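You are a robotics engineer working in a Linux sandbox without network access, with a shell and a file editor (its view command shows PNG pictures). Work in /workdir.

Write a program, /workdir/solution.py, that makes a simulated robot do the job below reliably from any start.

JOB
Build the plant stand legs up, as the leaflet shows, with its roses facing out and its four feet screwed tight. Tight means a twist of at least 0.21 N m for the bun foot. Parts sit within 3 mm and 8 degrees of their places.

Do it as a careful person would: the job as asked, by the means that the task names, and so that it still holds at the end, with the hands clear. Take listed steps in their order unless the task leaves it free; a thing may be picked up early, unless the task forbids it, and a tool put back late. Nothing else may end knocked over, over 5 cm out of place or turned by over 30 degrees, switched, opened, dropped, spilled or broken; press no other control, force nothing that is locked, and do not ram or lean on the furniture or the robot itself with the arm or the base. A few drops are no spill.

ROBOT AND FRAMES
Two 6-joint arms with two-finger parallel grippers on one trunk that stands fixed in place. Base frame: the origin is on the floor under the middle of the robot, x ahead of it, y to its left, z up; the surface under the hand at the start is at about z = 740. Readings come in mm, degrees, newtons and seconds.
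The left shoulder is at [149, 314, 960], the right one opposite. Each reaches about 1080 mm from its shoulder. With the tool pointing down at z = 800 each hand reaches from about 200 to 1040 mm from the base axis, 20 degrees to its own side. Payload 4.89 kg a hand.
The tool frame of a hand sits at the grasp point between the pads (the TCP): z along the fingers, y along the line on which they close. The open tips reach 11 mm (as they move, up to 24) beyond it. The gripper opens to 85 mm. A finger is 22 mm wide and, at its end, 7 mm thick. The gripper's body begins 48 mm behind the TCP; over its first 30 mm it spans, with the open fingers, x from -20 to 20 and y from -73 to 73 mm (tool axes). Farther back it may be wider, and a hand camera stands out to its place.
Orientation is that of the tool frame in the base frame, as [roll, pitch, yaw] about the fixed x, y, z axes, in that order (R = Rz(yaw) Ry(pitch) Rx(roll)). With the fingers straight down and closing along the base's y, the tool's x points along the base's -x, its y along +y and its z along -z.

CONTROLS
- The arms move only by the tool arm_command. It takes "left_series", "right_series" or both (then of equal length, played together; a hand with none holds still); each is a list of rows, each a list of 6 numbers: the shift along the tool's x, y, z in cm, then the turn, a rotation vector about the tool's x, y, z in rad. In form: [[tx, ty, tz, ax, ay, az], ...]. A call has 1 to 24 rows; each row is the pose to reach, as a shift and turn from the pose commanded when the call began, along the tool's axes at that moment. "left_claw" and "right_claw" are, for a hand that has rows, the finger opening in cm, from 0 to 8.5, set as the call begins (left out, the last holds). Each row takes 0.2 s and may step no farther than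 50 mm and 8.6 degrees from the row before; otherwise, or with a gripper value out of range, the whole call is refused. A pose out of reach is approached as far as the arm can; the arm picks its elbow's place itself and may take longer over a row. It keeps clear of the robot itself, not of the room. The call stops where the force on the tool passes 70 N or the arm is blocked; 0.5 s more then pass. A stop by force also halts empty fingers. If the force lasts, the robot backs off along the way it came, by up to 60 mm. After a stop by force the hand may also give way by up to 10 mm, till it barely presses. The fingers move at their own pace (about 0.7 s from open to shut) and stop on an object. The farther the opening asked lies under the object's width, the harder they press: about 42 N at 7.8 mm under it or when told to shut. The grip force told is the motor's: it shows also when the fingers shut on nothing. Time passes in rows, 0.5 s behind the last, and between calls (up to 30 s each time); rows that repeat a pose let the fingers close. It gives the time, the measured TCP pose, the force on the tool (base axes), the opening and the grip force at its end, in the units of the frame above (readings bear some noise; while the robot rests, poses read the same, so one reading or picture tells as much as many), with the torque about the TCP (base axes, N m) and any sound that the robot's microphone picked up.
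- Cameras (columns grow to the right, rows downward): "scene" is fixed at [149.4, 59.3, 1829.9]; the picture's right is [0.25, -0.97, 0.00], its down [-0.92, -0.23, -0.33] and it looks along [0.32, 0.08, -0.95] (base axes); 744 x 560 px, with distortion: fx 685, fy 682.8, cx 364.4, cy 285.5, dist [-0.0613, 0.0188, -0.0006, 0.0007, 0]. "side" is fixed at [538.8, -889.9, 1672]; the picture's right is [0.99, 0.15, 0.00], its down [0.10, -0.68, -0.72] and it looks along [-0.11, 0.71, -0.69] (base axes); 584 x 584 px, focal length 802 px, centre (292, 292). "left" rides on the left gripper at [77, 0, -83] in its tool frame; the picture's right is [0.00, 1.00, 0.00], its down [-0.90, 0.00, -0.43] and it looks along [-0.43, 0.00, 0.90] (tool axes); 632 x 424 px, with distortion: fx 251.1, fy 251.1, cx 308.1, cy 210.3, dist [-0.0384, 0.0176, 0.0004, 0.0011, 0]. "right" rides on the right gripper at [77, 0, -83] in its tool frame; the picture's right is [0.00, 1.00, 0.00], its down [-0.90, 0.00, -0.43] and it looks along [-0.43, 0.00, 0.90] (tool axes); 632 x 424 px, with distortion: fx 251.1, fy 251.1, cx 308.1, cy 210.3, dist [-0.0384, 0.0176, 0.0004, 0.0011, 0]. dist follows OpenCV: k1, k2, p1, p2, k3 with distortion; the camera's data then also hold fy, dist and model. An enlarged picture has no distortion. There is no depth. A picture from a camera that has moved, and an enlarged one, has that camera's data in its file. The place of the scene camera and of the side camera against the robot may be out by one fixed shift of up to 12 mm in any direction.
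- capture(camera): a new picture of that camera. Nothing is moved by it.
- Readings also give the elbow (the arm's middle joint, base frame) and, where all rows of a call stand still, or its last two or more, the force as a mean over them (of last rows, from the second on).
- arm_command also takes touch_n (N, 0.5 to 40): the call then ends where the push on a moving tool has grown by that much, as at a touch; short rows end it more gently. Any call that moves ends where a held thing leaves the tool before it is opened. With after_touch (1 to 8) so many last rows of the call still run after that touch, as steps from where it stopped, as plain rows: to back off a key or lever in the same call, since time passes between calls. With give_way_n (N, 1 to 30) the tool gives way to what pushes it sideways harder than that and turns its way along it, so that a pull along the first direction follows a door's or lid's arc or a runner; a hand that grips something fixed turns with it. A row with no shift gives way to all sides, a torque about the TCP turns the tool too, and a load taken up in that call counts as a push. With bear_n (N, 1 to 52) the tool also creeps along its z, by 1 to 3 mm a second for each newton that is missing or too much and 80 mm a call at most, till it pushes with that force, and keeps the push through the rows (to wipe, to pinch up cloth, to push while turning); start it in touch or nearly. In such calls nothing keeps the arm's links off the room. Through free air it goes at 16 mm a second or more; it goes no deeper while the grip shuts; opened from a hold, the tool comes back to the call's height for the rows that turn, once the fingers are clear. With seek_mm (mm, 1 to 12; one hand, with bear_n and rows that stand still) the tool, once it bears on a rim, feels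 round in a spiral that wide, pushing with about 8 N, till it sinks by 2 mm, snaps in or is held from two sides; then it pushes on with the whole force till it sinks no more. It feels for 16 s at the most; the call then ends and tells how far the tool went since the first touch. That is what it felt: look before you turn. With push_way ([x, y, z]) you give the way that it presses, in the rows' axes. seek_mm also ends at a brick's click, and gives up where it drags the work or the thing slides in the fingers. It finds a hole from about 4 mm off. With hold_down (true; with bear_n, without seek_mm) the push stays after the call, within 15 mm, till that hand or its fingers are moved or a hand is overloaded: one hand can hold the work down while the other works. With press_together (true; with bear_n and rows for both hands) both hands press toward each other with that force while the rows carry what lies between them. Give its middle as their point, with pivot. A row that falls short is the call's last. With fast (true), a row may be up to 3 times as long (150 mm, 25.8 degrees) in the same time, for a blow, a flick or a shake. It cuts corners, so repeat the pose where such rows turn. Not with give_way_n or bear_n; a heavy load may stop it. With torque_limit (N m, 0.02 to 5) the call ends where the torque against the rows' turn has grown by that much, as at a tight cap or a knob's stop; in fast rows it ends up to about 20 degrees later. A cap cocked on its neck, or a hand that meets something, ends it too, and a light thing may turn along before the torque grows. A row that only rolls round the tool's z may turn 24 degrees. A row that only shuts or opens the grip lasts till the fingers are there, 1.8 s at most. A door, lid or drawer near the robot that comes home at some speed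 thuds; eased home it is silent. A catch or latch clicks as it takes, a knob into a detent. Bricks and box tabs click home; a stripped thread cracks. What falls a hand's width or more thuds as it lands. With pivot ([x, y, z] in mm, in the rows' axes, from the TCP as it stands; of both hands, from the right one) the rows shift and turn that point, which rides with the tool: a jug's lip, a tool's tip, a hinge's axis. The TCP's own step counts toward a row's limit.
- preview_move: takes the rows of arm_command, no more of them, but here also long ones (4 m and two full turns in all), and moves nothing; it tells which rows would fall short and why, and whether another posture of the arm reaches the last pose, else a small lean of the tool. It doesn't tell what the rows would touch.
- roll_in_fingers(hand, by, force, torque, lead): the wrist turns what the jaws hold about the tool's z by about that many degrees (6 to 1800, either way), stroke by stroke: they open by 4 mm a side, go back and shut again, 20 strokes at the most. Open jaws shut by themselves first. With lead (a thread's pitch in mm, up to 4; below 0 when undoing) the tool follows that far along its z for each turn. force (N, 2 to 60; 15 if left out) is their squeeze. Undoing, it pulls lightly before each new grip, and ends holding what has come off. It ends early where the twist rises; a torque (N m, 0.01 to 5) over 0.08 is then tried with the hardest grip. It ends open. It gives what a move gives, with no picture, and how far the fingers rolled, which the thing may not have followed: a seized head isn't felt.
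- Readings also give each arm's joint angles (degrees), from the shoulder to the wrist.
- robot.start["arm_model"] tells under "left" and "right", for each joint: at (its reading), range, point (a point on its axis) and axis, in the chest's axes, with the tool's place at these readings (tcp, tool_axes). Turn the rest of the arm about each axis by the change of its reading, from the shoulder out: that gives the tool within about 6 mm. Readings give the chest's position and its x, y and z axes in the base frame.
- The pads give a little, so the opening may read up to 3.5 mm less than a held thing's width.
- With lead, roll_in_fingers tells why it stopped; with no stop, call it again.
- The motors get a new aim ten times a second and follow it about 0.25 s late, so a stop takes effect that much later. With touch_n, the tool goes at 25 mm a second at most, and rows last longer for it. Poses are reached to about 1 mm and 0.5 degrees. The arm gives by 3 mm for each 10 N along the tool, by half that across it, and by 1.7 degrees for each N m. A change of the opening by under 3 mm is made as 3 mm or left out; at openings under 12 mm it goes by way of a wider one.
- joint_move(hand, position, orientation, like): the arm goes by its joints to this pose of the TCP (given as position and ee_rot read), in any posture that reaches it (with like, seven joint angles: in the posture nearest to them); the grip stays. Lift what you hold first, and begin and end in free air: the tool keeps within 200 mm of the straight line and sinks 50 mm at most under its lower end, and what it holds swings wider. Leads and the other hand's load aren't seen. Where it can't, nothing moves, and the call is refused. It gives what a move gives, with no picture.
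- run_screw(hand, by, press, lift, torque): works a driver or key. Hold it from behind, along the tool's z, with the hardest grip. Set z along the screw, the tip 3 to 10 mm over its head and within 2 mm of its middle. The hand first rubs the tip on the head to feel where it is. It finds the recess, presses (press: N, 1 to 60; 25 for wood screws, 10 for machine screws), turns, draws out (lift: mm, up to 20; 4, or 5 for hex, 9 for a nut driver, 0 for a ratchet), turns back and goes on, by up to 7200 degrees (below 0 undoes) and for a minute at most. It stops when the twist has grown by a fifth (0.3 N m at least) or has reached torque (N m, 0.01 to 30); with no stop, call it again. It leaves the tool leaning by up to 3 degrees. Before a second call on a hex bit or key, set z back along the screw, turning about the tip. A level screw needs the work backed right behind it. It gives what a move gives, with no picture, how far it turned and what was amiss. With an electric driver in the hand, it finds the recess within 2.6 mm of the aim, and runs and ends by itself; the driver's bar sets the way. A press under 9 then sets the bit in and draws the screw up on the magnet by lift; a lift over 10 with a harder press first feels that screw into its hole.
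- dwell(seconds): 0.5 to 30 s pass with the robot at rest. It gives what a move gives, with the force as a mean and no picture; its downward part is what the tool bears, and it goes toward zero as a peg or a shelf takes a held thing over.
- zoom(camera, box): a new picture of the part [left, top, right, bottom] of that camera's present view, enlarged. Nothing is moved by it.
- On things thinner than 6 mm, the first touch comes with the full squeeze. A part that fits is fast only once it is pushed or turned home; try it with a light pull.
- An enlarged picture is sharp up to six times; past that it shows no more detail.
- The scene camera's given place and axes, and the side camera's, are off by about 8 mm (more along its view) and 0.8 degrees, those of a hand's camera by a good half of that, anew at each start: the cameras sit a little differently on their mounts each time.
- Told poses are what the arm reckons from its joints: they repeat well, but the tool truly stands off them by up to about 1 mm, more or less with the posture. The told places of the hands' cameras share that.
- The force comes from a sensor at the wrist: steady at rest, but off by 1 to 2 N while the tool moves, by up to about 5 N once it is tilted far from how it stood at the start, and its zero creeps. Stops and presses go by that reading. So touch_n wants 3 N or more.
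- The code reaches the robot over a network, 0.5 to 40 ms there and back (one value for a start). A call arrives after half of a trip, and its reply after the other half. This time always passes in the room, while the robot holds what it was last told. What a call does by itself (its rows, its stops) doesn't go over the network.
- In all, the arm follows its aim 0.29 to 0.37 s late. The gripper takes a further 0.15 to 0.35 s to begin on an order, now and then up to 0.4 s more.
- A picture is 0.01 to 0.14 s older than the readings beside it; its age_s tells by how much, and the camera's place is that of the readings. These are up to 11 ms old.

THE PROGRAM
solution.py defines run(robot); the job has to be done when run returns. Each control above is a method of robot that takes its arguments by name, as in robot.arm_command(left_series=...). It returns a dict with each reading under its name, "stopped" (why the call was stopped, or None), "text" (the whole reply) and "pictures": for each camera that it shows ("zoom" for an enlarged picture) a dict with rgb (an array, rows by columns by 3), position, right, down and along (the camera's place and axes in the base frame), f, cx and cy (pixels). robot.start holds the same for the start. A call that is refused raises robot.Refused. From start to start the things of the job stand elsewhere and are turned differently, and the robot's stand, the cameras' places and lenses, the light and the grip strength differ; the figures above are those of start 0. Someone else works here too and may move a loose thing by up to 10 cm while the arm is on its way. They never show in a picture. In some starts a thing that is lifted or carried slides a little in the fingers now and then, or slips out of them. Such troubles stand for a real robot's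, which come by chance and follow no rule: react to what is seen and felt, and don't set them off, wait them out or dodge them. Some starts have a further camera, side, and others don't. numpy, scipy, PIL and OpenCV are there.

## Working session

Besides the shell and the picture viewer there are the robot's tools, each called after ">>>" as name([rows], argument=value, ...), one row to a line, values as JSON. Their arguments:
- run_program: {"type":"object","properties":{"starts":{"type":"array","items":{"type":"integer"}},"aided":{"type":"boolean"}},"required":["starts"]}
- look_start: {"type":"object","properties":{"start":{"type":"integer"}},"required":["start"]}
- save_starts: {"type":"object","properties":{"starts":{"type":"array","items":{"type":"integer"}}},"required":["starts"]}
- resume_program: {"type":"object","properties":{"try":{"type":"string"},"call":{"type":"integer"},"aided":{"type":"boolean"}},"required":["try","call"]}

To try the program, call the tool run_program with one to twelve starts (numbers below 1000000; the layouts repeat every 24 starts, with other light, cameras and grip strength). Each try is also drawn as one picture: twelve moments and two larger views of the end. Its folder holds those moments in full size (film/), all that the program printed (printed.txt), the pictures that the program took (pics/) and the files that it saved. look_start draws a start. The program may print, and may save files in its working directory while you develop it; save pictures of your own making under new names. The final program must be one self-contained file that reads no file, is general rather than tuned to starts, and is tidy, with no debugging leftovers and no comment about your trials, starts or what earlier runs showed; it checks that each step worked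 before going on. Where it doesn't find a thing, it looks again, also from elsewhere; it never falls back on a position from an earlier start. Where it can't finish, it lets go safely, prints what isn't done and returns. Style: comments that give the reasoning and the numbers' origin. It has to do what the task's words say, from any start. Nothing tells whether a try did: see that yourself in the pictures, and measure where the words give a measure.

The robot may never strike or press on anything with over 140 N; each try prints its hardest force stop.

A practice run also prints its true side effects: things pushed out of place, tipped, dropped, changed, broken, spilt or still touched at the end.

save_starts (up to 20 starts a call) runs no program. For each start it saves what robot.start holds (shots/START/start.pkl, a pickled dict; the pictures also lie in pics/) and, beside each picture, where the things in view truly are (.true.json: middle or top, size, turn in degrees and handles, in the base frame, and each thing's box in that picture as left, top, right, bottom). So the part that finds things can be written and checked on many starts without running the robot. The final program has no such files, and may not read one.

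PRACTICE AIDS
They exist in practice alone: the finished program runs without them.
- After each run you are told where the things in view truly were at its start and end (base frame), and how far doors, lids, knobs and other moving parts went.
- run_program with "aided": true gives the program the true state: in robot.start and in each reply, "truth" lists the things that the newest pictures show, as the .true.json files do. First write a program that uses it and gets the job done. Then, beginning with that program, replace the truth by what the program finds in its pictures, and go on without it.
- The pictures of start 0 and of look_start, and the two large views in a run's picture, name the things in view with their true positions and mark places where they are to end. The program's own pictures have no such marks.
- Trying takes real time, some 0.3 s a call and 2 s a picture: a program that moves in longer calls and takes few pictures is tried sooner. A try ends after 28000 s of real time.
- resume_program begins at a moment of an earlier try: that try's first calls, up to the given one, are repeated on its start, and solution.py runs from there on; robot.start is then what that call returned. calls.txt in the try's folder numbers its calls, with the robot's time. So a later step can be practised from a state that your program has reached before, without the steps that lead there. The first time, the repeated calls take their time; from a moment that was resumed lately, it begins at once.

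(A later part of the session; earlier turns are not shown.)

View /workdir/pics/m.png

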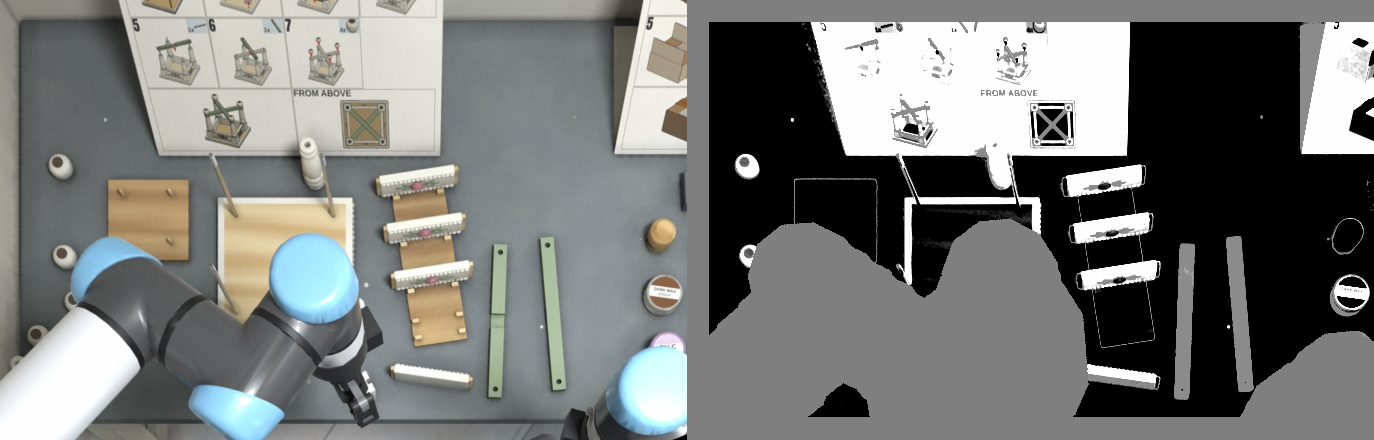

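```bash
cd /workdir; wc -l src/*; cat src/00_head.py src/10_geom.py src/20_shapes.py src/25_parts.py
```

```text
    17 src/00_head.py
    81 src/10_geom.py
   145 src/20_shapes.py
    75 src/25_parts.py
   268 src/30_vision.py
   228 src/40_arm.py
   182 src/50_rig.py
    92 src/60_bench.py
   401 src/65_survey.py
   146 src/70_site.py
   325 src/75_plan.py
   201 src/80_crew.py
   142 src/85_work.py
   352 src/90_build.py
  2655 total
"""Builds the plant stand legs up, in the leaflet's order.

The scene camera finds the bench and the loose parts; a hand camera then fits each part's edges
just before it is gripped, again in the fingers, and together with the stand just before it goes on.
Lengths are in mm, angles in degrees, forces in N. Poses are 4 x 4 matrices in the base frame.
"""
import copy
import functools
import itertools

import cv2
import numpy as np
from scipy.optimize import differential_evolution
from scipy.spatial.transform import Rotation

cv2.setNumThreads(1)


# ---------------------------------------------------------------- poses

def shift(x=0.0, y=0.0, z=0.0):
    T = np.eye(4)
    T[:3, 3] = x, y, z
    return T


def turn(axis, degrees):
    i, j = {"x": (1, 2), "y": (2, 0), "z": (0, 1)}[axis]
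    c, s = np.cos(np.radians(degrees)), np.sin(np.radians(degrees))
    T = np.eye(4)
    T[i, i], T[i, j], T[j, i], T[j, j] = c, -s, s, c
    return T


def inverse(T):
    U = np.eye(4)
    U[:3, :3] = T[:3, :3].T
    U[:3, 3] = -T[:3, :3].T @ T[:3, 3]
    return U


def apply(T, points):
    return np.asarray(points, float) @ T[:3, :3].T + T[:3, 3]


def from_twist(twist):
    """Pose from a shift and a rotation vector in radians."""
    T = shift(*twist[:3])
    T[:3, :3] = Rotation.from_rotvec(twist[3:]).as_matrix()
    return T


def to_twist(T):
    return np.r_[T[:3, 3], Rotation.from_matrix(T[:3, :3]).as_rotvec()]


def apart(A, B):
    """Distance and angle between two poses."""
    twist = to_twist(inverse(A) @ B)
    return norm(twist[:3]), np.degrees(norm(twist[3:]))


def blend(A, B, share):
    return A @ from_twist(share * to_twist(inverse(A) @ B))


def straight(start, goal, stride):
    """Poses that lead from one to another in steps of at most that length and 7.5 degrees."""
    distance, angle = apart(start, goal)
    n = int(max(distance / stride, angle / 7.5)) + 1
    return [blend(start, goal, (k + 1) / n) for k in range(n)]


def heading(vector):
    return np.degrees(np.arctan2(vector[1], vector[0]))


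def wrap(degrees, period=360.0):
    return (degrees + period / 2) % period - period / 2


def norm(vectors):
    return np.sqrt(np.einsum("...i,...i", vectors, vectors))


def largest(vectors):
    """The largest of three coordinates; several times as quick as max."""
    return np.maximum(np.maximum(vectors[..., 0], vectors[..., 1]), vectors[..., 2])


def unit(vectors):
    return vectors / np.maximum(norm(vectors), 1e-9)[..., None]


def hand_pose(point, side, lean=0.0):
    """Fingers down at a point, the camera on the heading `side`, the hand leaning toward the camera."""
    return shift(*point) @ turn("z", side) @ turn("y", lean) @ turn("x", 180)


# ---------------------------------------------------------------- shapes

UP = np.array([0.0, 0.0, 1.0])


def box(x0, x1, y0, y1, z0, z1):
    return np.array([[x0, y0, z0], [x1, y1, z1]], float)


def corners(bounds):
    return np.array(list(itertools.product(*np.transpose(bounds))))


def line_marks(a, b, facing, step):
    """Points, tangents and the surface's normal along a line drawn on a surface."""
    a, b = np.array(a, float), np.array(b, float)
    n = max(4, int(norm(b - a) / step))
    points = a + np.outer((np.arange(n) + 0.5) / n, b - a)
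    return np.c_[points, np.tile(unit(b - a), (n, 1)), np.tile(facing, (n, 1))]


def ring_marks(x, y, z, radius, facing, n=20):
    t = np.arange(n) * 2 * np.pi / n
    c, s, o = np.cos(t), np.sin(t), np.zeros(n)
    return np.c_[x + radius * c, y + radius * s, o + z, -s, c, o, o, o, o + facing]


class Shape:
    """A union of boxes and of solids turned about z, with the lines that a camera sees on it.

    A turned solid is (x, y, profile), the profile a list of (z, radius) from the bottom up.
    `hidden` boxes block the view and the way, but their edges are too vague to be fitted.
    """

    def __init__(self, boxes=(), turned=(), marks=(), hidden=(), step=3.0, bevel=0.5):
        self.boxes = np.array(list(boxes) + list(hidden)).reshape(-1, 2, 3)
        self.turned = [(np.array([x, y]), np.array(profile, float)) for x, y, profile in turned]
        self.marks = np.vstack(list(marks) + [np.zeros((0, 9))])
        self.bevel = bevel
        # Points whose convex hulls make up the shape.
        self.pieces = [corners(b) for b in self.boxes]
        self.pieces += [np.vstack([ring_marks(*xy, z, r, 1, 12)[:, :3] for z, r in profile]) for xy, profile in self.turned]
        self.hull = np.vstack(self.pieces)
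        self.bounds = np.array([self.hull.min(0), self.hull.max(0)])
        self.middle = self.bounds.mean(0)
        self.radius = norm(self.bounds[1] - self.middle)
        self.creases = self._find_creases(boxes, step)
        self.flanks, self.rims, self.grooves = self._find_flanks(step), self._find_rims(step, 1), self._find_rims(step, -1)

    def distance(self, points):
        """Signed distance of points from the shape; measured radially on the turned solids."""
        out = np.full(points.shape[:-1], 1e6)
        for low, high in self.boxes:
            d = np.maximum(low - points, points - high)
            out = np.minimum(out, norm(np.maximum(d, 0)) + np.minimum(largest(d), 0))
        for xy, profile in self.turned:
            z = points[..., 2]
            dr = norm(points[..., :2] - xy) - np.interp(z, *profile.T)
            dz = np.maximum(profile[0, 0] - z, z - profile[-1, 0])
            out = np.minimum(out, np.hypot(np.maximum(dr, 0), np.maximum(dz, 0)) + np.minimum(np.maximum(dr, dz), 0))
        return out

    def skin(self, step):
        """Points spread over the surface."""
        points = []
        for low, high in self.boxes:
            ticks = [np.linspace(a, b, int(np.ceil((b - a) / step)) + 1) for a, b in zip(low, high)]
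            points.append(np.stack(np.meshgrid(*ticks), -1).reshape(-1, 3))
        for xy, profile in self.turned:
            for z in np.linspace(profile[0, 0], profile[-1, 0], int(np.ptp(profile[:, 0]) / step) + 2):
                r = np.interp(z, *profile.T)
                points.append(ring_marks(*xy, z, r, 1, int(2 * np.pi * r / step) + 3)[:, :3])
        points = np.vstack(points)
        return points[self.distance(points) > -0.5]

    def _find_creases(self, boxes, step):
        """Points on the boxes' edges that are outer edges of the union: point, tangent, both normals."""
        rows = [np.zeros((0, 12))]
        for b, axis, i, j in itertools.product(boxes, range(3), (0, 1), (0, 1)):
            u, v = (axis + 1) % 3, (axis + 2) % 3
            ends = np.zeros((2, 3))
            ends[:, axis], ends[:, u], ends[:, v] = b[:, axis] + [0.7, -0.7], b[i, u], b[j, v]
            n1, n2 = np.eye(3)[u] * (2 * i - 1), np.eye(3)[v] * (2 * j - 1)
            line = line_marks(*ends, n1, step)
            free = [self.distance(line[:, :3] + 0.2 * (s * n1 + t * n2)) > 0 for s, t in ((1, 1), (1, -1), (-1, 1))]
            rows.append(np.c_[line, np.tile(n2, (len(line), 1))][np.all(free, 0)])
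        rows = np.vstack(rows)
        return rows[np.sort(np.unique(np.round(rows[:, :3] / (0.3 * step)), axis=0, return_index=True)[1])]

    def _find_flanks(self, step):
        """Points along the turned profiles: axis x and y, z, radius, and the normal's r and z parts."""
        rows = [np.zeros((0, 6))]
        for xy, profile in self.turned:
            for a, b in zip(profile[:-1], profile[1:]):
                n = max(1, int(norm(b - a) / step))
                dz, dr = unit(b - a)
                points = a + np.outer((np.arange(n) + 0.5) / n, b - a)
                rows.append(np.c_[np.tile(xy, (n, 1)), points, np.tile([dz, -dr], (n, 1))])
        return np.vstack(rows)

    def _find_rims(self, step, sign):
        """Points round the outer (sign 1) or inner (-1) corners of the turned profiles: point, tangent, both normals."""
        rows = [np.zeros((0, 12))]
        for xy, profile in self.turned:
            slopes = unit(np.diff(np.vstack([[profile[0, 0], 0], profile, [profile[-1, 0], 0]]), axis=0))
            for (z, r), below, above in zip(profile, slopes, slopes[1:]):
                if sign * (below[1] - above[1]) > 0:
                    ring = ring_marks(*xy, z, r, 1, int(2 * np.pi * r / step) + 6)
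                    radial = np.cross(ring[:, 3:6], UP)
                    rows.append(np.c_[ring[:, :6], *(dz * radial - dr * UP for dz, dr in (below, above))])
        return np.vstack(rows)

    def lines(self, eye):
        """Points and tangents of the creases, outlines and marks that face an eye (in the shape's frame)."""
        marks = self.marks[np.sum(unit(eye - self.marks[:, :3]) * self.marks[:, 6:], 1) > 0.15]
        p, tangent, n1, n2 = np.split(self.creases, 4, 1)
        ray = unit(eye - p)
        f1, f2 = np.sum(ray * n1, 1, keepdims=True), np.sum(ray * n2, 1, keepdims=True)
        # A rounded edge shows at its middle when both faces are seen, else where the ray grazes it.
        out = np.where(f1 * f2 > 0, unit(n1 + n2), unit(np.abs(f2) * n1 + np.abs(f1) * n2))
        seen = np.maximum(f1, f2)[:, 0] > 0.05
        found = [marks[:, :6], np.c_[p + self.bevel * (out - n1 - n2), tangent][seen]]
        p, tangent, n1, n2 = np.split(self.grooves, 4, 1)
        found.append(self.grooves[np.minimum(np.sum((eye - p) * n1, 1), np.sum((eye - p) * n2, 1)) > 0, :6])
        # On a turned solid the outline runs where the surface turns away from the eye.
        p, tangent, n1, n2 = np.split(self.rims, 4, 1)
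        outline = [self.rims[np.sum((eye - p) * n1, 1) * np.sum((eye - p) * n2, 1) < 0, :6]]
        xy, z, r, nr, nz = self.flanks[:, :2], *self.flanks[:, 2:].T
        offset = eye[:2] - xy
        cos = (nr * r - nz * (eye[2] - z)) / np.maximum(nr * norm(offset), 1e-9)
        for sign in (1, -1):
            t = np.arctan2(offset[:, 1], offset[:, 0]) + sign * np.arccos(np.clip(cos, -1, 1))
            radial = np.c_[np.cos(t), np.sin(t)]
            p = np.c_[xy + r[:, None] * radial, z]
            outline.append(np.c_[p, unit(np.cross(np.c_[nr[:, None] * radial, nz], eye - p))][np.abs(cos) < 1])
        outline = np.vstack(outline)
        if not len(self.boxes):
            # A bead hardly shows against the same part's paint behind it.
            beyond = outline[:, None, :3] + unit(outline[:, None, :3] - eye) * np.arange(4, 90, 4.0)[:, None]
            outline = outline[self.distance(beyond).min(1) > -0.4]
        found.append(outline)
        found = np.vstack(found)
        return found[:, :3], found[:, 3:]


# ---------------------------------------------------------------- the kit
# Sizes were measured in calibrated hand-camera pictures. Each frame has its origin in the middle of
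# the underside, as the part stands in the finished piece.

ROD_PITCH = 72.0        # the rods stand this far from the top's middle, along both of its sides
BOARD, ROD_TIP = 16.0, 175.0
BLOCK_HEIGHT, APRON_HEIGHT, LEG_HEIGHT, RAIL_HEIGHT, FOOT_HEIGHT = 40.0, 39.0, 95.0, 12.0, 27.0
RAIL_HOLE = ROD_PITCH * 2 ** 0.5
CORNERS = [(-1, -1), (1, -1), (1, 1), (-1, 1)]

RODS = [(ROD_PITCH * x, ROD_PITCH * y, [(BOARD, 3), (ROD_TIP - 1, 3), (ROD_TIP, 2)]) for x, y in CORNERS]

STAND = Shape(
    boxes=[box(-100, 100, -100, 100, 0, BOARD)], turned=RODS,
    marks=[line_marks((90 * a[0], 90 * a[1], BOARD), (90 * b[0], 90 * b[1], BOARD), UP, 4)
           for a, b in zip(CORNERS, CORNERS[1:] + CORNERS[:1])]
    + [ring_marks(ROD_PITCH * x, ROD_PITCH * y, ROD_TIP, 2, 1, 10) for x, y in CORNERS],
    step=7, bevel=1.5)

# All of the stand but the bare pine of its face.
STAND_RIM = Shape(turned=RODS, hidden=[
    np.sort(apply(turn("z", a), box(-100, 100, 90, 100, 0, BOARD)), 0) for a in (0, 90, 180, 270)])

TIPS = Shape(
    turned=[(ROD_PITCH * x, ROD_PITCH * y, [(ROD_TIP - 40, 3), (ROD_TIP - 1, 3), (ROD_TIP, 2)]) for x, y in CORNERS],
    marks=[ring_marks(ROD_PITCH * x, ROD_PITCH * y, ROD_TIP, 2, 1, 12) for x, y in CORNERS], step=1.5)

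# The slots, 7.2 wide and 6 deep, open toward +x and +y.
BLOCK = Shape(
    boxes=[box(-16, 10, -16, 10, 0, 40), box(10, 16, -16, -3.6, 0, 40),
           box(-16, -3.6, 10, 16, 0, 40), box(3.6, 16, 3.6, 16, 0, 40)],
    marks=[ring_marks(0, 0, BLOCK_HEIGHT, 3.8, 1), ring_marks(0, 0, 0, 3.8, -1)], step=2)
SLOT_RIMS = Shape(hidden=BLOCK.boxes, marks=[
    line_marks((*a[::order], BLOCK_HEIGHT), (*b[::order], BLOCK_HEIGHT), UP, 0.8) for order in (1, -1)
    for a, b in (((10, -3), (10, 3)), ((11, -3.6), (15, -3.6)), ((11, 3.6), (15, 3.6)))])

# The rose and two rows of beads stand out on the side toward -y, where they blur the long edges.
APRON = Shape(
    boxes=[box(-55, 55, -6, 6, 0, APRON_HEIGHT), box(-60, 60, -3.1, 3.1, 0, APRON_HEIGHT)],
    hidden=[box(-53, 53, -8, -5, 0, 7), box(-53, 53, -8, -5, 32, APRON_HEIGHT), box(-30, 30, -10, -5, 11, 28)],
    marks=[line_marks((x, -2.5, z), (x, 2.5, z), facing * UP, 1) for x in (-54.5, 54.5) for z, facing in ((APRON_HEIGHT, 1), (0, -1))],
    step=2.5, bevel=0.8)
APRON_BODY = Shape(hidden=APRON.boxes[:1])

LEG = Shape(
    turned=[(0, 0, [(0, 13.6), (1.3, 15), (5.5, 15), (7, 14), (9, 15), (11.8, 15.4), (14.6, 15), (17.3, 13.8), (20, 15),
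                    (23, 15.4), (26, 14.8), (29, 13), (36, 14.3), (55, 13.3), (74, 11.7), (77, 10.8), (79.5, 12.4),
                    (82, 12.9), (84.5, 12.4), (87, 11), (93.7, 11), (95, 9.8)])],
    marks=[ring_marks(0, 0, LEG_HEIGHT, 3.9, 1), ring_marks(0, 0, 0, 3.9, -1)])

# The notch, half as deep as the rail, is on top.
RAIL = Shape(
    boxes=[box(-114, -10.3, -10, 10, 0, 12), box(10.3, 114, -10, 10, 0, 12), box(-10.3, 10.3, -10, 10, 0, 5.8)],
    marks=[ring_marks(side * RAIL_HOLE, 0, z, 3.8, facing)
           for side in (1, -1) for z, facing in ((RAIL_HEIGHT, 1), (0, -1))], step=4)

CROSS = Shape(boxes=[box(-114, 114, -10, 10, 0, 12), box(-10, 10, -114, 114, 0, 12)], step=4)

# The ring on top is the rim of the brown felt pad.
FOOT = Shape(
    turned=[(0, 0, [(0, 9.8), (3, 12.5), (8, 15.7), (17.5, 16.1), (21, 15.2), (24, 13.1), (26.5, 9.4)])],
    marks=[ring_marks(0, 0, 26.5, 8.1, 1, 30), ring_marks(0, 0, 0, 3.5, -1)], step=2.5)

# The two holders that the kit comes on: a board with pegs for legs, a rack with stops for aprons.
PEG_BOARD = Shape(boxes=[box(-60, 60, -60, 60, 0, 9)], step=5,
                  hidden=[box(-3, 3, -3, 3, 9, 31) + [36 * x, 36 * y, 0] for x, y in CORNERS])
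RACK = Shape(boxes=[box(-128.2, 128.2, -40, 40, 0, 6)], step=5,
             hidden=[box(-3, 3, -5, 5, 6, 16) + [x + 13 * side, 34 * y, 0] for x in (-105, -35, 35, 105) for side, y in CORNERS])

# An A3 sheet on a board; its frame has x along the lower edge and y up the sheet. It leans 30 degrees back.
LEAFLET = Shape(boxes=[box(-210.5, 210.5, 0, 301, -3, 0)], step=8)
LEAFLET_SLOPE = 60.0
EASEL = Shape(hidden=[box(-210.5, 210.5, 0, 301, -170, 0)])
```

```bash
cd /workdir; cat src/30_vision.py src/40_arm.py
```

```text
# ---------------------------------------------------------------- pictures and edge fitting

class View:
    """A picture with its camera. `mounts` holds each camera's measured offset from its told place."""

    def __init__(self, camera, picture, mounts):
        self.camera, self.mounts = camera, mounts
        self.rgb = cv2.GaussianBlur(picture["rgb"].astype(np.float32), (0, 0), 0.8)
        self.open = picture.get("open", np.ones(self.rgb.shape[:2], np.uint8))
        self.focal = np.array([picture["f"], picture.get("fy", picture["f"])])
        # Picture coordinates count from the first pixel's corner, array indices from its middle.
        self.centre = np.array([picture["cx"], picture["cy"]]) - 0.5
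        self.lens = picture.get("dist")
        self.told = shift(*picture["position"])
        axes = np.c_[picture["right"], picture["down"], picture["along"]]
        self.told[:3, :3] = Rotation.from_matrix(axes).as_matrix()
        self.slack = np.eye(4)

    @property
    def pose(self):
        return self.told @ self.mounts[self.camera] @ self.slack

    @property
    def eye(self):
        return self.pose[:3, 3]

    def project(self, points):
        q = apply(inverse(self.pose), points)
        xy = q[..., :2] / np.maximum(q[..., 2:], 1.0)
        if self.lens is not None:
            k1, k2, p1, p2, k3 = self.lens
            x, y = np.clip(xy[..., 0], -3, 3), np.clip(xy[..., 1], -3, 3)
            r = x * x + y * y
            gain = 1 + r * (k1 + r * (k2 + r * k3))
            xy = np.stack([x * gain + 2 * p1 * x * y + p2 * (r + 2 * x * x),
                           y * gain + p1 * (r + 2 * y * y) + 2 * p2 * x * y], -1)
        return xy * self.focal + self.centre

    def shows(self, points, border=3):
        uv = self.project(points)
        return np.all((uv >= border) & (uv < np.array(self.rgb.shape[1::-1]) - 1 - border), -1)

    def clear(self, points):
        """Which points are in the picture and not behind the robot."""
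        uv = np.clip(np.rint(self.project(points)), 0, np.array(self.open.shape[::-1]) - 1).astype(int)
        return self.shows(points) & (self.open[uv[..., 1], uv[..., 0]] > 0)

    def cover(self, points):
        """Mark the outline round these points as hidden by the robot."""
        points = points[apply(inverse(self.pose), points)[:, 2] > 10]
        if len(points) > 2:
            cv2.fillConvexPoly(self.open, cv2.convexHull(np.rint(self.project(points)).astype(np.int32)), 0)

    def cover_fingers(self, opening, margin):
        """For a hand's camera: mark its own fingers, and nothing else, as in the way."""
        self.open[:] = 1
        for b in finger_boxes(opening):
            self.cover(apply(self.tool, corners(b + [[-margin], [margin]])))

    def colours(self, points):
        """Colours at a two-dimensional array of points."""
        uv = self.project(points).astype(np.float32)
        return cv2.remap(self.rgb, uv[..., 0], uv[..., 1], cv2.INTER_LINEAR, borderMode=cv2.BORDER_REPLICATE)

    def pixel(self, points):
        """Size of a pixel at these points."""
        return apply(inverse(self.pose), points)[..., 2] / self.focal[0]


def in_sight(eye, points, solids):
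    """Which points no solid (shape, pose, margin) hides from the eye."""
    rays, depth = unit(eye - points), norm(eye - points)
    free = np.ones(len(points), bool)
    for shape, T, margin in solids:
        offset = apply(T, shape.middle) - points
        along = np.sum(offset * rays, 1)
        reach = shape.radius + max(margin, 0)
        near = free & (norm(offset - along[:, None] * rays) < reach) & (along > -reach)
        if not near.any():
            continue
        # March from where each ray enters the shape's bounding box, in strides that cannot skip a rod.
        U = inverse(T)
        p, d = apply(U, points[near]), rays[near] @ U[:3, :3].T
        grown = shape.bounds + max(margin, 0) * np.array([[-1], [1]])
        t = (grown[:, None] - p) / np.where(np.abs(d) < 1e-9, 1e-9, d)
        first, last = np.maximum(t.min(0).max(1), 0), np.minimum(t.max(0).min(1), depth[near] - 15)
        cut = last > first
        if cut.any():
            first, last = first[cut, None], last[cut, None]
            steps = first + (last - first) * np.linspace(0, 1, int((last - first).max() / 3) + 4)
            blocked = shape.distance(p[cut, None] + steps[..., None] * d[cut, None]).min(1) < margin
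            free[np.flatnonzero(near)[cut][blocked]] = False
    return free


class Edges:
    """The lines of a shape that a view should show, and the picture's contrast across each of them."""

    def __init__(self, view, shape, T, reach, others=()):
        points, tangents = shape.lines(apply(inverse(T), view.eye))
        points, tangents = apply(T, points), tangents @ T[:3, :3].T
        keep = view.clear(points)
        keep[keep] = in_sight(view.eye, points[keep], [(shape, T, -0.35), *others])
        across = np.cross(tangents, unit(view.eye - points))
        keep &= norm(across) > 0.25
        self.points, self.across, tangents = points[keep], unit(across[keep]), tangents[keep]
        self.pixel = view.pixel(self.points)
        if len(self.points) < 8:
            self.points, self.across, self.pixel = self.points[:0], self.across[:0], self.pixel[:0]
            self.offsets, self.contrast = np.linspace(-1, 1, 5), np.zeros((0, 5))
            return
        pixel = np.median(self.pixel)
        reach = max(reach, 3 * pixel)
        stride = max(pixel / 2, reach / 40)
        self.offsets = np.arange(-int(reach / stride) - 2, int(reach / stride) + 3) * stride
        # Contrast is taken over about two pixels, and averaged along the line against the grain.
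        gap = max(1, int(round(pixel / stride)))
        samples = self.points[:, None] + self.offsets[:, None] * self.across[:, None]
        slide = tangents[:, None] * min(1.5 * pixel, 0.7)
        colour = sum(view.colours(samples + k * slide) for k in (-1, 0, 1)) / 3
        self.contrast = np.zeros(samples.shape[:2])
        self.contrast[:, gap:-gap] = norm(colour[:, 2 * gap:] - colour[:, :-2 * gap]) / np.sqrt(3)

    def nearest(self, spread):
        """Offset of the likeliest edge at each point, and how clear it is (0 where there is none)."""
        c = self.contrast
        peak = np.zeros(c.shape, bool)
        # Under 5 grey levels a step is no more than the cameras' grain.
        peak[:, 1:-1] = (c[:, 1:-1] >= c[:, :-2]) & (c[:, 1:-1] > c[:, 2:]) & (c[:, 1:-1] > 5) & (c[:, :-2] * c[:, 2:] > 0)
        spread = np.maximum(spread, 1.2 * self.pixel)[:, None]
        merit = peak * np.sqrt(c) * np.exp(-0.5 * (self.offsets / spread) ** 2)
        rows, k = np.arange(len(c)), np.clip(merit.argmax(1), 1, c.shape[1] - 2)
        low, mid, high = c[rows, k - 1], c[rows, k], c[rows, k + 1]
        fine = np.clip((low - high) / np.minimum(2 * (low - 2 * mid + high), -1e-6), -0.5, 0.5)
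        offset = self.offsets[k] + fine * (self.offsets[1] - self.offsets[0])
        return offset, (merit[rows, k] > 0.02) * np.minimum(mid / 20, 1)

    def slopes(self, frame):
        """How far each edge moves across itself for a twist of the shape in that frame."""
        U = inverse(frame)
        across = self.across @ U[:3, :3].T
        return np.c_[across, np.cross(apply(U, self.points), across)]

    def equations(self, spread):
        """Offsets and their weights; edges far beyond the spread are taken for something else's."""
        offset, clear = self.nearest(spread)
        noise = np.hypot(0.12, 0.3 * self.pixel)
        return offset, clear / noise ** 2 / (1 + (offset / np.maximum(0.6 * spread, noise)) ** 2) ** 2

    def matches(self):
        """How well the picture shows each point's line where it should be, from 0 to 1."""
        offset, clear = self.nearest(0.4)
        return (np.abs(offset) < np.maximum(0.55, 0.8 * self.pixel)) * np.sqrt(clear)

    def support(self):
        return float(np.mean(self.matches())) if len(self.points) else 0.0

    def proof(self, frame, directions):
        """The support, with each point counted by how much it tells about these directions of a twist.

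        A long edge says nothing about a slide along it, and must not outvote the short ones across.
        """
        slopes = self.slopes(frame)[:, directions]
        leverage = np.sum(slopes @ np.linalg.inv(slopes.T @ slopes + 0.05 * np.eye(len(directions))) * slopes, 1)
        return float(self.matches() @ leverage) / max(leverage.sum(), 2)


def spreads(mm, degrees):
    return np.maximum(np.r_[mm, np.radians(degrees)], 1e-6)


def fit(views, shape, T, freedom, reach, others=(), frame=None):
    """Move a shape from pose T onto its edges in the views; gives the pose and its support.

    `freedom` says how far it may have shifted and turned, along the axes of `frame` (by default the
    base's axes at the shape's middle); `reach` is how far from T its edges are looked for.
    """
    frame = shift(*apply(T, shape.middle)) if frame is None else frame
    twist = np.zeros(6)

    def moved():
        return frame @ from_twist(twist) @ inverse(frame) @ T

    if reach > 2:
        twist = _best_jump([Edges(v, shape, T, 1.6 * reach, others) for v in views], frame, freedom, reach)
    for spread in [s for s in (4.0, 3.0, 2.2) if s < reach / 3] + [1.5, 1.0, 0.6, 0.4, 0.3]:
        normal, pull = np.diag(freedom ** -2), -twist / freedom ** 2
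        for view in views:
            edges = Edges(view, shape, moved(), 2.5 * spread, others)
            offset, weight = edges.equations(spread)
            slopes = edges.slopes(shift(*frame[:3, :3] @ twist[:3]) @ frame)
            # Neighbouring points err alike, so a view counts as some 30 separate readings.
            weight = weight * min(1, 30 / max(len(weight), 1))
            normal += slopes.T @ (slopes * weight[:, None])
            pull += slopes.T @ (offset * weight)
        twist = twist + np.linalg.solve(normal, pull)
    edges = [Edges(v, shape, moved(), 1.2, others) for v in views]
    count = sum(len(e.points) for e in edges)
    return moved(), sum(e.support() * len(e.points) for e in edges) / max(count, 20)


def _best_jump(edge_sets, frame, freedom, reach):
    """Try a grid of twists over the three freest directions; gives the one that meets most edges."""
    edge_sets = [e for e in edge_sets if len(e.points)]
    if not edge_sets:
        return np.zeros(6)
    slopes = [e.slopes(frame) for e in edge_sets]
    lever = np.maximum(np.percentile(np.abs(np.vstack(slopes)), 90, 0), 1e-3)
    span = np.minimum(2.5 * freedom * lever, reach)
    axes = [np.zeros(1)] * 6
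    for k in np.argsort(-span)[:3]:
        n = min(int(span[k] / 0.7), 8)
        axes[k] = np.linspace(-1, 1, 2 * n + 1) * (n > 0) * span[k] / lever[k]
    twists = np.stack(np.meshgrid(*axes, indexing="ij"), -1).reshape(-1, 6)
    merit = np.zeros(len(twists))
    for edges, slope in zip(edge_sets, slopes):
        stride = edges.offsets[1] - edges.offsets[0]
        strength = np.sqrt(np.clip(edges.contrast - 4, 0, 40)).astype(np.float32)
        width = 2 * int(max(0.35, reach / 20) / stride) + 1
        strength = cv2.dilate(strength, np.ones((1, width), np.uint8))
        rows = np.arange(0, len(slope), 1 + len(slope) // 250)
        at = np.rint((twists @ slope[rows].T - edges.offsets[0]) / stride).astype(int)
        merit += strength[rows, np.clip(at, 0, strength.shape[1] - 1)].mean(1) * len(slope)
    return twists[np.argmax(merit * (1 - 0.01 * np.sum((twists / freedom) ** 2, 1)))]


def adjust_mounts(views, things, mounts, doubts, table):
    """Refine the cameras' mounts, the things' places and the table's height together; gives that height.

    `things` are (shape, pose) lists that are changed in place; `doubts` maps each camera to be
    refined to how far off its mount may be.
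    """
    cameras = list(doubts)
    first_view = 6 * len(cameras)
    first_thing = first_view + 6 * len(views)
    # The arm stands off its told pose by up to 1 mm, which differs from view to view.
    view_doubts = [spreads([0.3] * 3, [0.03] * 3) if v.camera in HANDS else np.full(6, 1e-6) for v in views]
    doubt = np.concatenate([doubts[c] for c in cameras] + view_doubts + [[20, 20, 0.2]] * len(things) + [[1.0]])
    total = np.zeros(len(doubt))
    total[first_view:first_thing] = np.concatenate([to_twist(view.slack) for view in views])
    for spread in (2.0, 1.2, 0.7, 0.4, 0.3):
        normal, pull = np.diag(doubt ** -2), -total / doubt ** 2
        for (i, view), (j, (shape, T)) in itertools.product(enumerate(views), enumerate(things)):
            others = [(s, U, 0.5) for k, (s, U) in enumerate(things) if k != j]
            edges = Edges(view, shape, T, 2.5 * spread, others)
            offset, weight = edges.equations(spread)
            slopes = np.zeros((len(offset), len(doubt)))
            own = edges.slopes(shift(*T[:3, 3]))
            slopes[:, first_thing + 3 * j:first_thing + 3 * j + 3], slopes[:, -1] = own[:, [0, 1, 5]], own[:, 2]
            slopes[:, first_view + 6 * i:first_view + 6 * i + 6] = -edges.slopes(view.pose)
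            if view.camera in cameras:
                k = 6 * cameras.index(view.camera)
                slopes[:, k:k + 6] = -edges.slopes(view.pose)
            normal += slopes.T @ (slopes * weight[:, None]) / 5
            pull += slopes.T @ (offset * weight) / 5
        step = np.linalg.solve(normal, pull)
        total += step
        for k, camera in enumerate(cameras):
            mounts[camera] = mounts[camera] @ from_twist(step[6 * k:6 * k + 6])
        for i, view in enumerate(views):
            view.slack = view.slack @ from_twist(step[first_view + 6 * i:first_view + 6 * i + 6])
        for j, thing in enumerate(things):
            x, y, yaw = step[first_thing + 3 * j:first_thing + 3 * j + 3]
            at = thing[1][:3, 3]
            thing[1] = shift(*(at + [x, y, step[-1]])) @ turn("z", np.degrees(yaw)) @ shift(*-at) @ thing[1]
    return table + total[-1]


# ---------------------------------------------------------------- the arms and their room

HANDS = ("left", "right")
# The beam that carries the arms, and the mast behind it.
TRUNK = Shape(hidden=[box(-140, 165, -555, 555, 700, 800), box(-160, 60, -110, 110, 800, 2000)])
# A part that tips in the fingers turns about the patch where the pads' ends press on it.
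PADS = shift(z=17)


def tip_reach(opening):
    """How far the fingertips lie beyond the TCP: each finger swings on a 57 mm link."""
    return np.sqrt(57.0 ** 2 - (opening / 2 - 5) ** 2) - 32.3


def finger_boxes(opening):
    """Both fingers with their links, and the palm, in the tool frame; measured with the other hand's camera."""
    h, tip = opening / 2, tip_reach(opening)
    elbow = 64.5 + 0.13 * opening
    finger = [box(-11, 11, h, h + 7.5, tip - 38, tip), box(-9, 9, h, h + 14, tip - 45, tip - 6.5),
              box(-15, 15, h + 2, h + 34, tip - 62, tip - 44), box(-19.5, 19.5, h / 2 + 4, h + 12, -90, tip - 52),
              box(-15, 15, h + 15, (h + 34 + elbow) / 2, -80, tip - 58), box(-15, 15, 40, elbow, -98, tip - 76)]
    return finger + [np.sort(b * [1, -1, 1], 0) for b in finger] + [box(-20, 20, -42, 42, -105, -56), box(-3, 3, -42, 42, -56, -48)]


@functools.cache
def hand_skin(opening):
    """Points over the whole hand: fingers, wrist coupling, its plug, and the camera on its stalk."""
    palm, plug = box(-20, 20, -42, 42, -56, -48), box(-57, -33, -18, 18, -126, -84)
    camera = [box(36, 53, -6, 6, -130, -112), box(53, 70, -6, 6, -122, -104), box(64, 102, -13, 13, -120, -84)]
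    return Shape(hidden=finger_boxes(opening) + [palm, plug] + camera, turned=[(0, 0, [(-165, 38), (-101, 38)])]).skin(6)


class Arm:
    """A six-joint arm whose right one mirrors the left; lengths come from the robot's own arm model."""

    def __init__(self, hand, start):
        model = start["arm_model"][hand]
        self.mirror = np.array([1.0, 1.0 if hand == "left" else -1.0, 1.0])
        points = np.array(model["point"]) * self.mirror
        self.base = points[0] + np.array(start["chest position"]) * self.mirror
        sideways = np.array(model["axis"][1]) * self.mirror
        sideways *= -np.sign(sideways @ (points[1] - points[0]))
        self.offsets = (points - points[0]) @ sideways
        flat = points - np.outer(self.offsets, sideways)
        self.upper, self.fore = norm(flat[3] - flat[1]), norm(flat[4] - flat[3])
        self.wrist = abs((points[6] - points[5]) @ (np.array(model["axis"][5]) * self.mirror))
        self.tool = abs((np.array(model["tcp"]) - model["point"][5]) @ np.array(model["axis"][6]))
        self.shoulder = self.base * self.mirror
        # No fingertip gets farther from the shoulder than this.
        self.reach = np.hypot(self.upper + self.fore + np.hypot(self.wrist, self.tool), self.offsets[5]) + 30
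        # Stay off the joints' ends, the stretched elbow and the wrist's two singular angles.
        self.limits = np.delete(np.array(model["range"]), 2, 0) + [6, -6]
        self.limits[2, 0], self.limits[4] = 10, (20, 160)

    def solve(self, T):
        """Joint angles (elbow up) for a tool pose, or None."""
        x, z, tcp = T[:3, 0] * self.mirror, T[:3, 2] * self.mirror, T[:3, 3] * self.mirror
        centre = tcp - self.tool * z - self.base
        radius = np.hypot(*centre[:2])
        if radius < 1.4 * abs(self.offsets[5]):
            return None
        swing = np.arctan2(centre[1], centre[0]) - np.arcsin(self.offsets[5] / radius)
        ahead, side = np.array([[np.cos(swing), np.sin(swing), 0], [-np.sin(swing), np.cos(swing), 0]])
        pitch = np.arctan2(-z @ ahead, -z[2])
        link = np.cos(pitch) * ahead - [0, 0, np.sin(pitch)]
        end = centre - self.wrist * link
        r, h = end @ ahead, end[2]
        cos = (r * r + h * h - self.upper ** 2 - self.fore ** 2) / (2 * self.upper * self.fore)
        if abs(cos) > 1:
            return None
        bend = np.arccos(cos)
        lift = np.arctan2(r, h) - np.arctan2(self.fore * np.sin(bend), self.upper + self.fore * cos)
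        roll = np.arctan2(np.cross(link, x) @ z, -link @ x)
        q = np.degrees([-swing, lift, bend, lift + bend - pitch, np.arccos(np.clip(-z @ side, -1, 1)), roll])
        return q if np.all((q >= self.limits[:, 0]) & (q <= self.limits[:, 1])) else None

    def play(self, Q):
        """How far the joints are from their limits, at the least."""
        return np.minimum(Q - self.limits[:, 0], self.limits[:, 1] - Q).min()

    def place(self, Q):
        """Tool poses for rows of joint angles, and balls (x, y, z, radius) that cover the links."""
        swing, lift, bend, dip, fold, roll = np.radians(np.atleast_2d(Q)).T[:, :, None]
        up = np.array([0, 0, 1.0])
        ahead = np.cos(swing) * [1, 0, 0] - np.sin(swing) * [0, 1, 0]
        side = np.cross(up, ahead)
        elbow = self.base + self.upper * (np.sin(lift) * ahead + np.cos(lift) * up)
        end = elbow + self.fore * (np.sin(lift + bend) * ahead + np.cos(lift + bend) * up)
        pitch = lift + bend - dip
        link = np.cos(pitch) * ahead - np.sin(pitch) * up
        z = -np.sin(fold) * (np.sin(pitch) * ahead + np.cos(pitch) * up) - np.cos(fold) * side
        x = -np.cos(roll) * link + np.sin(roll) * np.cross(z, link)
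        knee = end + self.offsets[5] * side
        centre = knee + self.wrist * link
        tcp = centre + self.tool * z
        outer, inner = self.offsets[1] * side, self.offsets[3] * side
        base = self.base + 0 * side
        # Tubes and joint housings from the shoulder out, the radii 3 mm up for the dips between balls; then the hand.
        # Touched against a wall, the forearm proves as thick as its elbow all along, and 12 mm longer than it looks.
        links = [(base - 130 * up, base + 15 * up, 66, 3), (base, base + 1.15 * outer, 66, 3),
                 (base + outer, elbow + outer, 62, 12), (elbow + 1.15 * outer, elbow + inner, 66, 4),
                 (elbow + inner, end + inner + 12 * unit(end - elbow), 61, 15), (end + inner + 25 * side, knee, 43, 7),
                 (knee - 25 * link, centre, 43, 6), (centre - 25 * z, centre + 80 * z, 42, 6),
                 (tcp - 130 * z, tcp - 20 * z, 62, 3), (tcp - 100 * z + 83 * x, tcp - 115 * z + 55 * x, 25, 2)]
        balls = []
        for a, b, radius, n in links:
            middles = (a[:, None] + np.linspace(0, 1, n)[:, None] * (b - a)[:, None]) * self.mirror
            balls.append(np.concatenate([middles, np.full(middles.shape[:2] + (1,), radius)], 2))
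        T = np.tile(np.eye(4), (len(x), 1, 1))
        T[:, :3, 0], T[:, :3, 2], T[:, :3, 3] = x * self.mirror, z * self.mirror, tcp * self.mirror
        T[:, :3, 1] = np.cross(T[:, :3, 2], T[:, :3, 0])
        return T, np.concatenate(balls, 1)


# Slices of the balls that Arm.place gives.
INNER_LINKS, MOVING_LINKS, HAND_BALLS = slice(0, 34), slice(6, 56), slice(56, 61)


def ball_gap(a, b):
    """Least gap between two sets of balls, for each row of the first."""
    return (norm(a[:, :, None, :3] - b[..., None, :, :3]) - a[:, :, None, 3] - b[..., None, :, 3]).min((1, 2))


class Room:
    """What one arm has to keep clear of: solids (shape, pose, margin) and the other arm's balls."""

    def __init__(self, arm, solids, other_arm):
        self.arm, self.other_arm = arm, other_arm
        self.solids = [(shape, inverse(T), margin) for shape, T, margin in solids]

    def gaps(self, Q, skin, enough=25.0):
        """The gap left beyond each obstacle's margin, up to `enough`, for each row of joint angles."""
        T, balls = self.arm.place(Q)
        links = balls[:, MOVING_LINKS]
        gaps = np.full((len(self.solids) + 2, len(T)), enough)
        gaps[-1] = ball_gap(balls[:, 6:], self.other_arm) - 30
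        gaps[-2] = ball_gap(balls[:, HAND_BALLS], balls[:, INNER_LINKS])
        middle = np.array([15.0, 0.0, -70.0])
        spread = norm(skin - middle).max()
        middles = T[:, :3, :3] @ middle + T[:, :3, 3]
        for gap, (shape, U, margin) in zip(gaps, self.solids):
            for points, radii, rows in self._near(shape, U, margin + enough, T, skin, middles, spread, links):
                np.minimum.at(gap, rows, shape.distance(points) - radii - margin)
        return np.minimum(gaps.T, enough)

    @staticmethod
    def _near(shape, U, reach, T, skin, middles, spread, links):
        """The points of hand and links that come near a solid, in its frame, with radii and rows."""
        def outside(points):
            return largest(np.abs(points - shape.middle) - (shape.bounds[1] - shape.middle))

        points = apply(U, links[..., :3])
        near = outside(points) < links[..., 3] + reach
        if near.any():
            yield points[near], links[..., 3][near], np.nonzero(near)[0]
        rows = np.flatnonzero(outside(apply(U, middles)) < spread + reach)
        if len(rows):
            local = U @ T[rows]
            points = skin @ local[:, :3, :3].transpose(0, 2, 1) + local[:, None, :3, 3]
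            near = outside(points) < reach
            if near.any():
                yield points[near], 0.0, rows[np.nonzero(near)[0]]

    def gap_along(self, poses, skin, enough=8.0):
        """Least gap at these tool poses; far below zero where the arm cannot take one of them."""
        Q = [self.arm.solve(T) for T in poses]
        if any(q is None for q in Q):
            return -1000.0
        return self.gaps(np.array(Q), skin, enough).min()

    def is_free(self, a, b, skin, margin):
        """Whether the straight way between two sets of joint angles keeps the margin."""
        n = int(np.abs(b - a) @ [12, 12, 9, 5, 4, 2] / 12) + 2
        Q = np.linspace(a, b, n)
        return all(np.all(self.gaps(Q[k::4], skin, 13.0) >= margin) for k in (2, 0, 1, 3) if k < n)

    def route(self, start, goal, skin, thorough=True):
        """Joint angles to pass through from start to goal, or None."""
        ends = np.array([start, goal])
        # Keep 12 mm in hand; where an end of the way is nearer to an obstacle, come no nearer than that.
        margin = np.minimum(12.0, self.gaps(ends, skin).min(0) - 0.5)
        if self.is_free(start, goal, skin, margin):
            return [start, goal]
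        # Next simplest is up, across and down; near full stretch the arm has to draw in as it rises.
        tools = self.arm.place(ends)[0]
        inward = unit((self.arm.shoulder - tools[:, :3, 3]) * [1, 1, 0])
        for rise, draw in itertools.product((0, 40, 80, 130, 190), (0, 70, 160)):
            top = tools[:, 2, 3].max() + rise
            raised = [self.arm.solve(shift(*draw * d + [0, 0, top - T[2, 3]]) @ T) for T, d in zip(tools, inward)]
            if all(q is not None for q in raised):
                way = [start, *raised, goal]
                if all(self.is_free(a, b, skin, margin) for a, b in zip(way, way[1:])):
                    return self._shorten(way, skin, margin)
        way = self._grow_trees(start, goal, skin, margin) if thorough else None
        return way and self._shorten(way, skin, margin)

    def _shorten(self, way, skin, margin):
        short, at = [way[0]], 0
        while at < len(way) - 1:
            at = next(k for k in range(len(way) - 1, at, -1) if k == at + 1 or self.is_free(way[at], way[k], skin, margin))
            short.append(way[at])
        return short

    def _grow_trees(self, start, goal, skin, margin):
        """Random trees from both ends, over postures in which the fingers still point downward."""
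        random = np.random.default_rng(0)
        trees = [[[start]], [[goal]]]
        low, high = np.minimum(start, goal), np.maximum(start, goal)
        slack = np.array([30, 35, 40, 50, 30, 60])
        low, high = np.maximum(low - slack, self.arm.limits[:, 0]), np.minimum(high + slack, self.arm.limits[:, 1])
        for k in range(600):
            aim = random.uniform(low, high)
            if abs(aim[1] + aim[2] - aim[3]) > 60:
                continue
            reached = []
            for tree, stride in ((trees[k % 2], 25), (trees[1 - k % 2], 400)):
                branch = min(tree, key=lambda b: norm(b[-1] - aim))
                aim = branch[-1] + (aim - branch[-1]) * min(1, stride / norm(aim - branch[-1]))
                if not self.is_free(branch[-1], aim, skin, margin):
                    break
                tree.append(branch + [aim])
                reached.append(tree[-1])
            if len(reached) == 2:
                first, second = reached[::-1] if k % 2 else reached
                return first + second[-2::-1]
        return None
```

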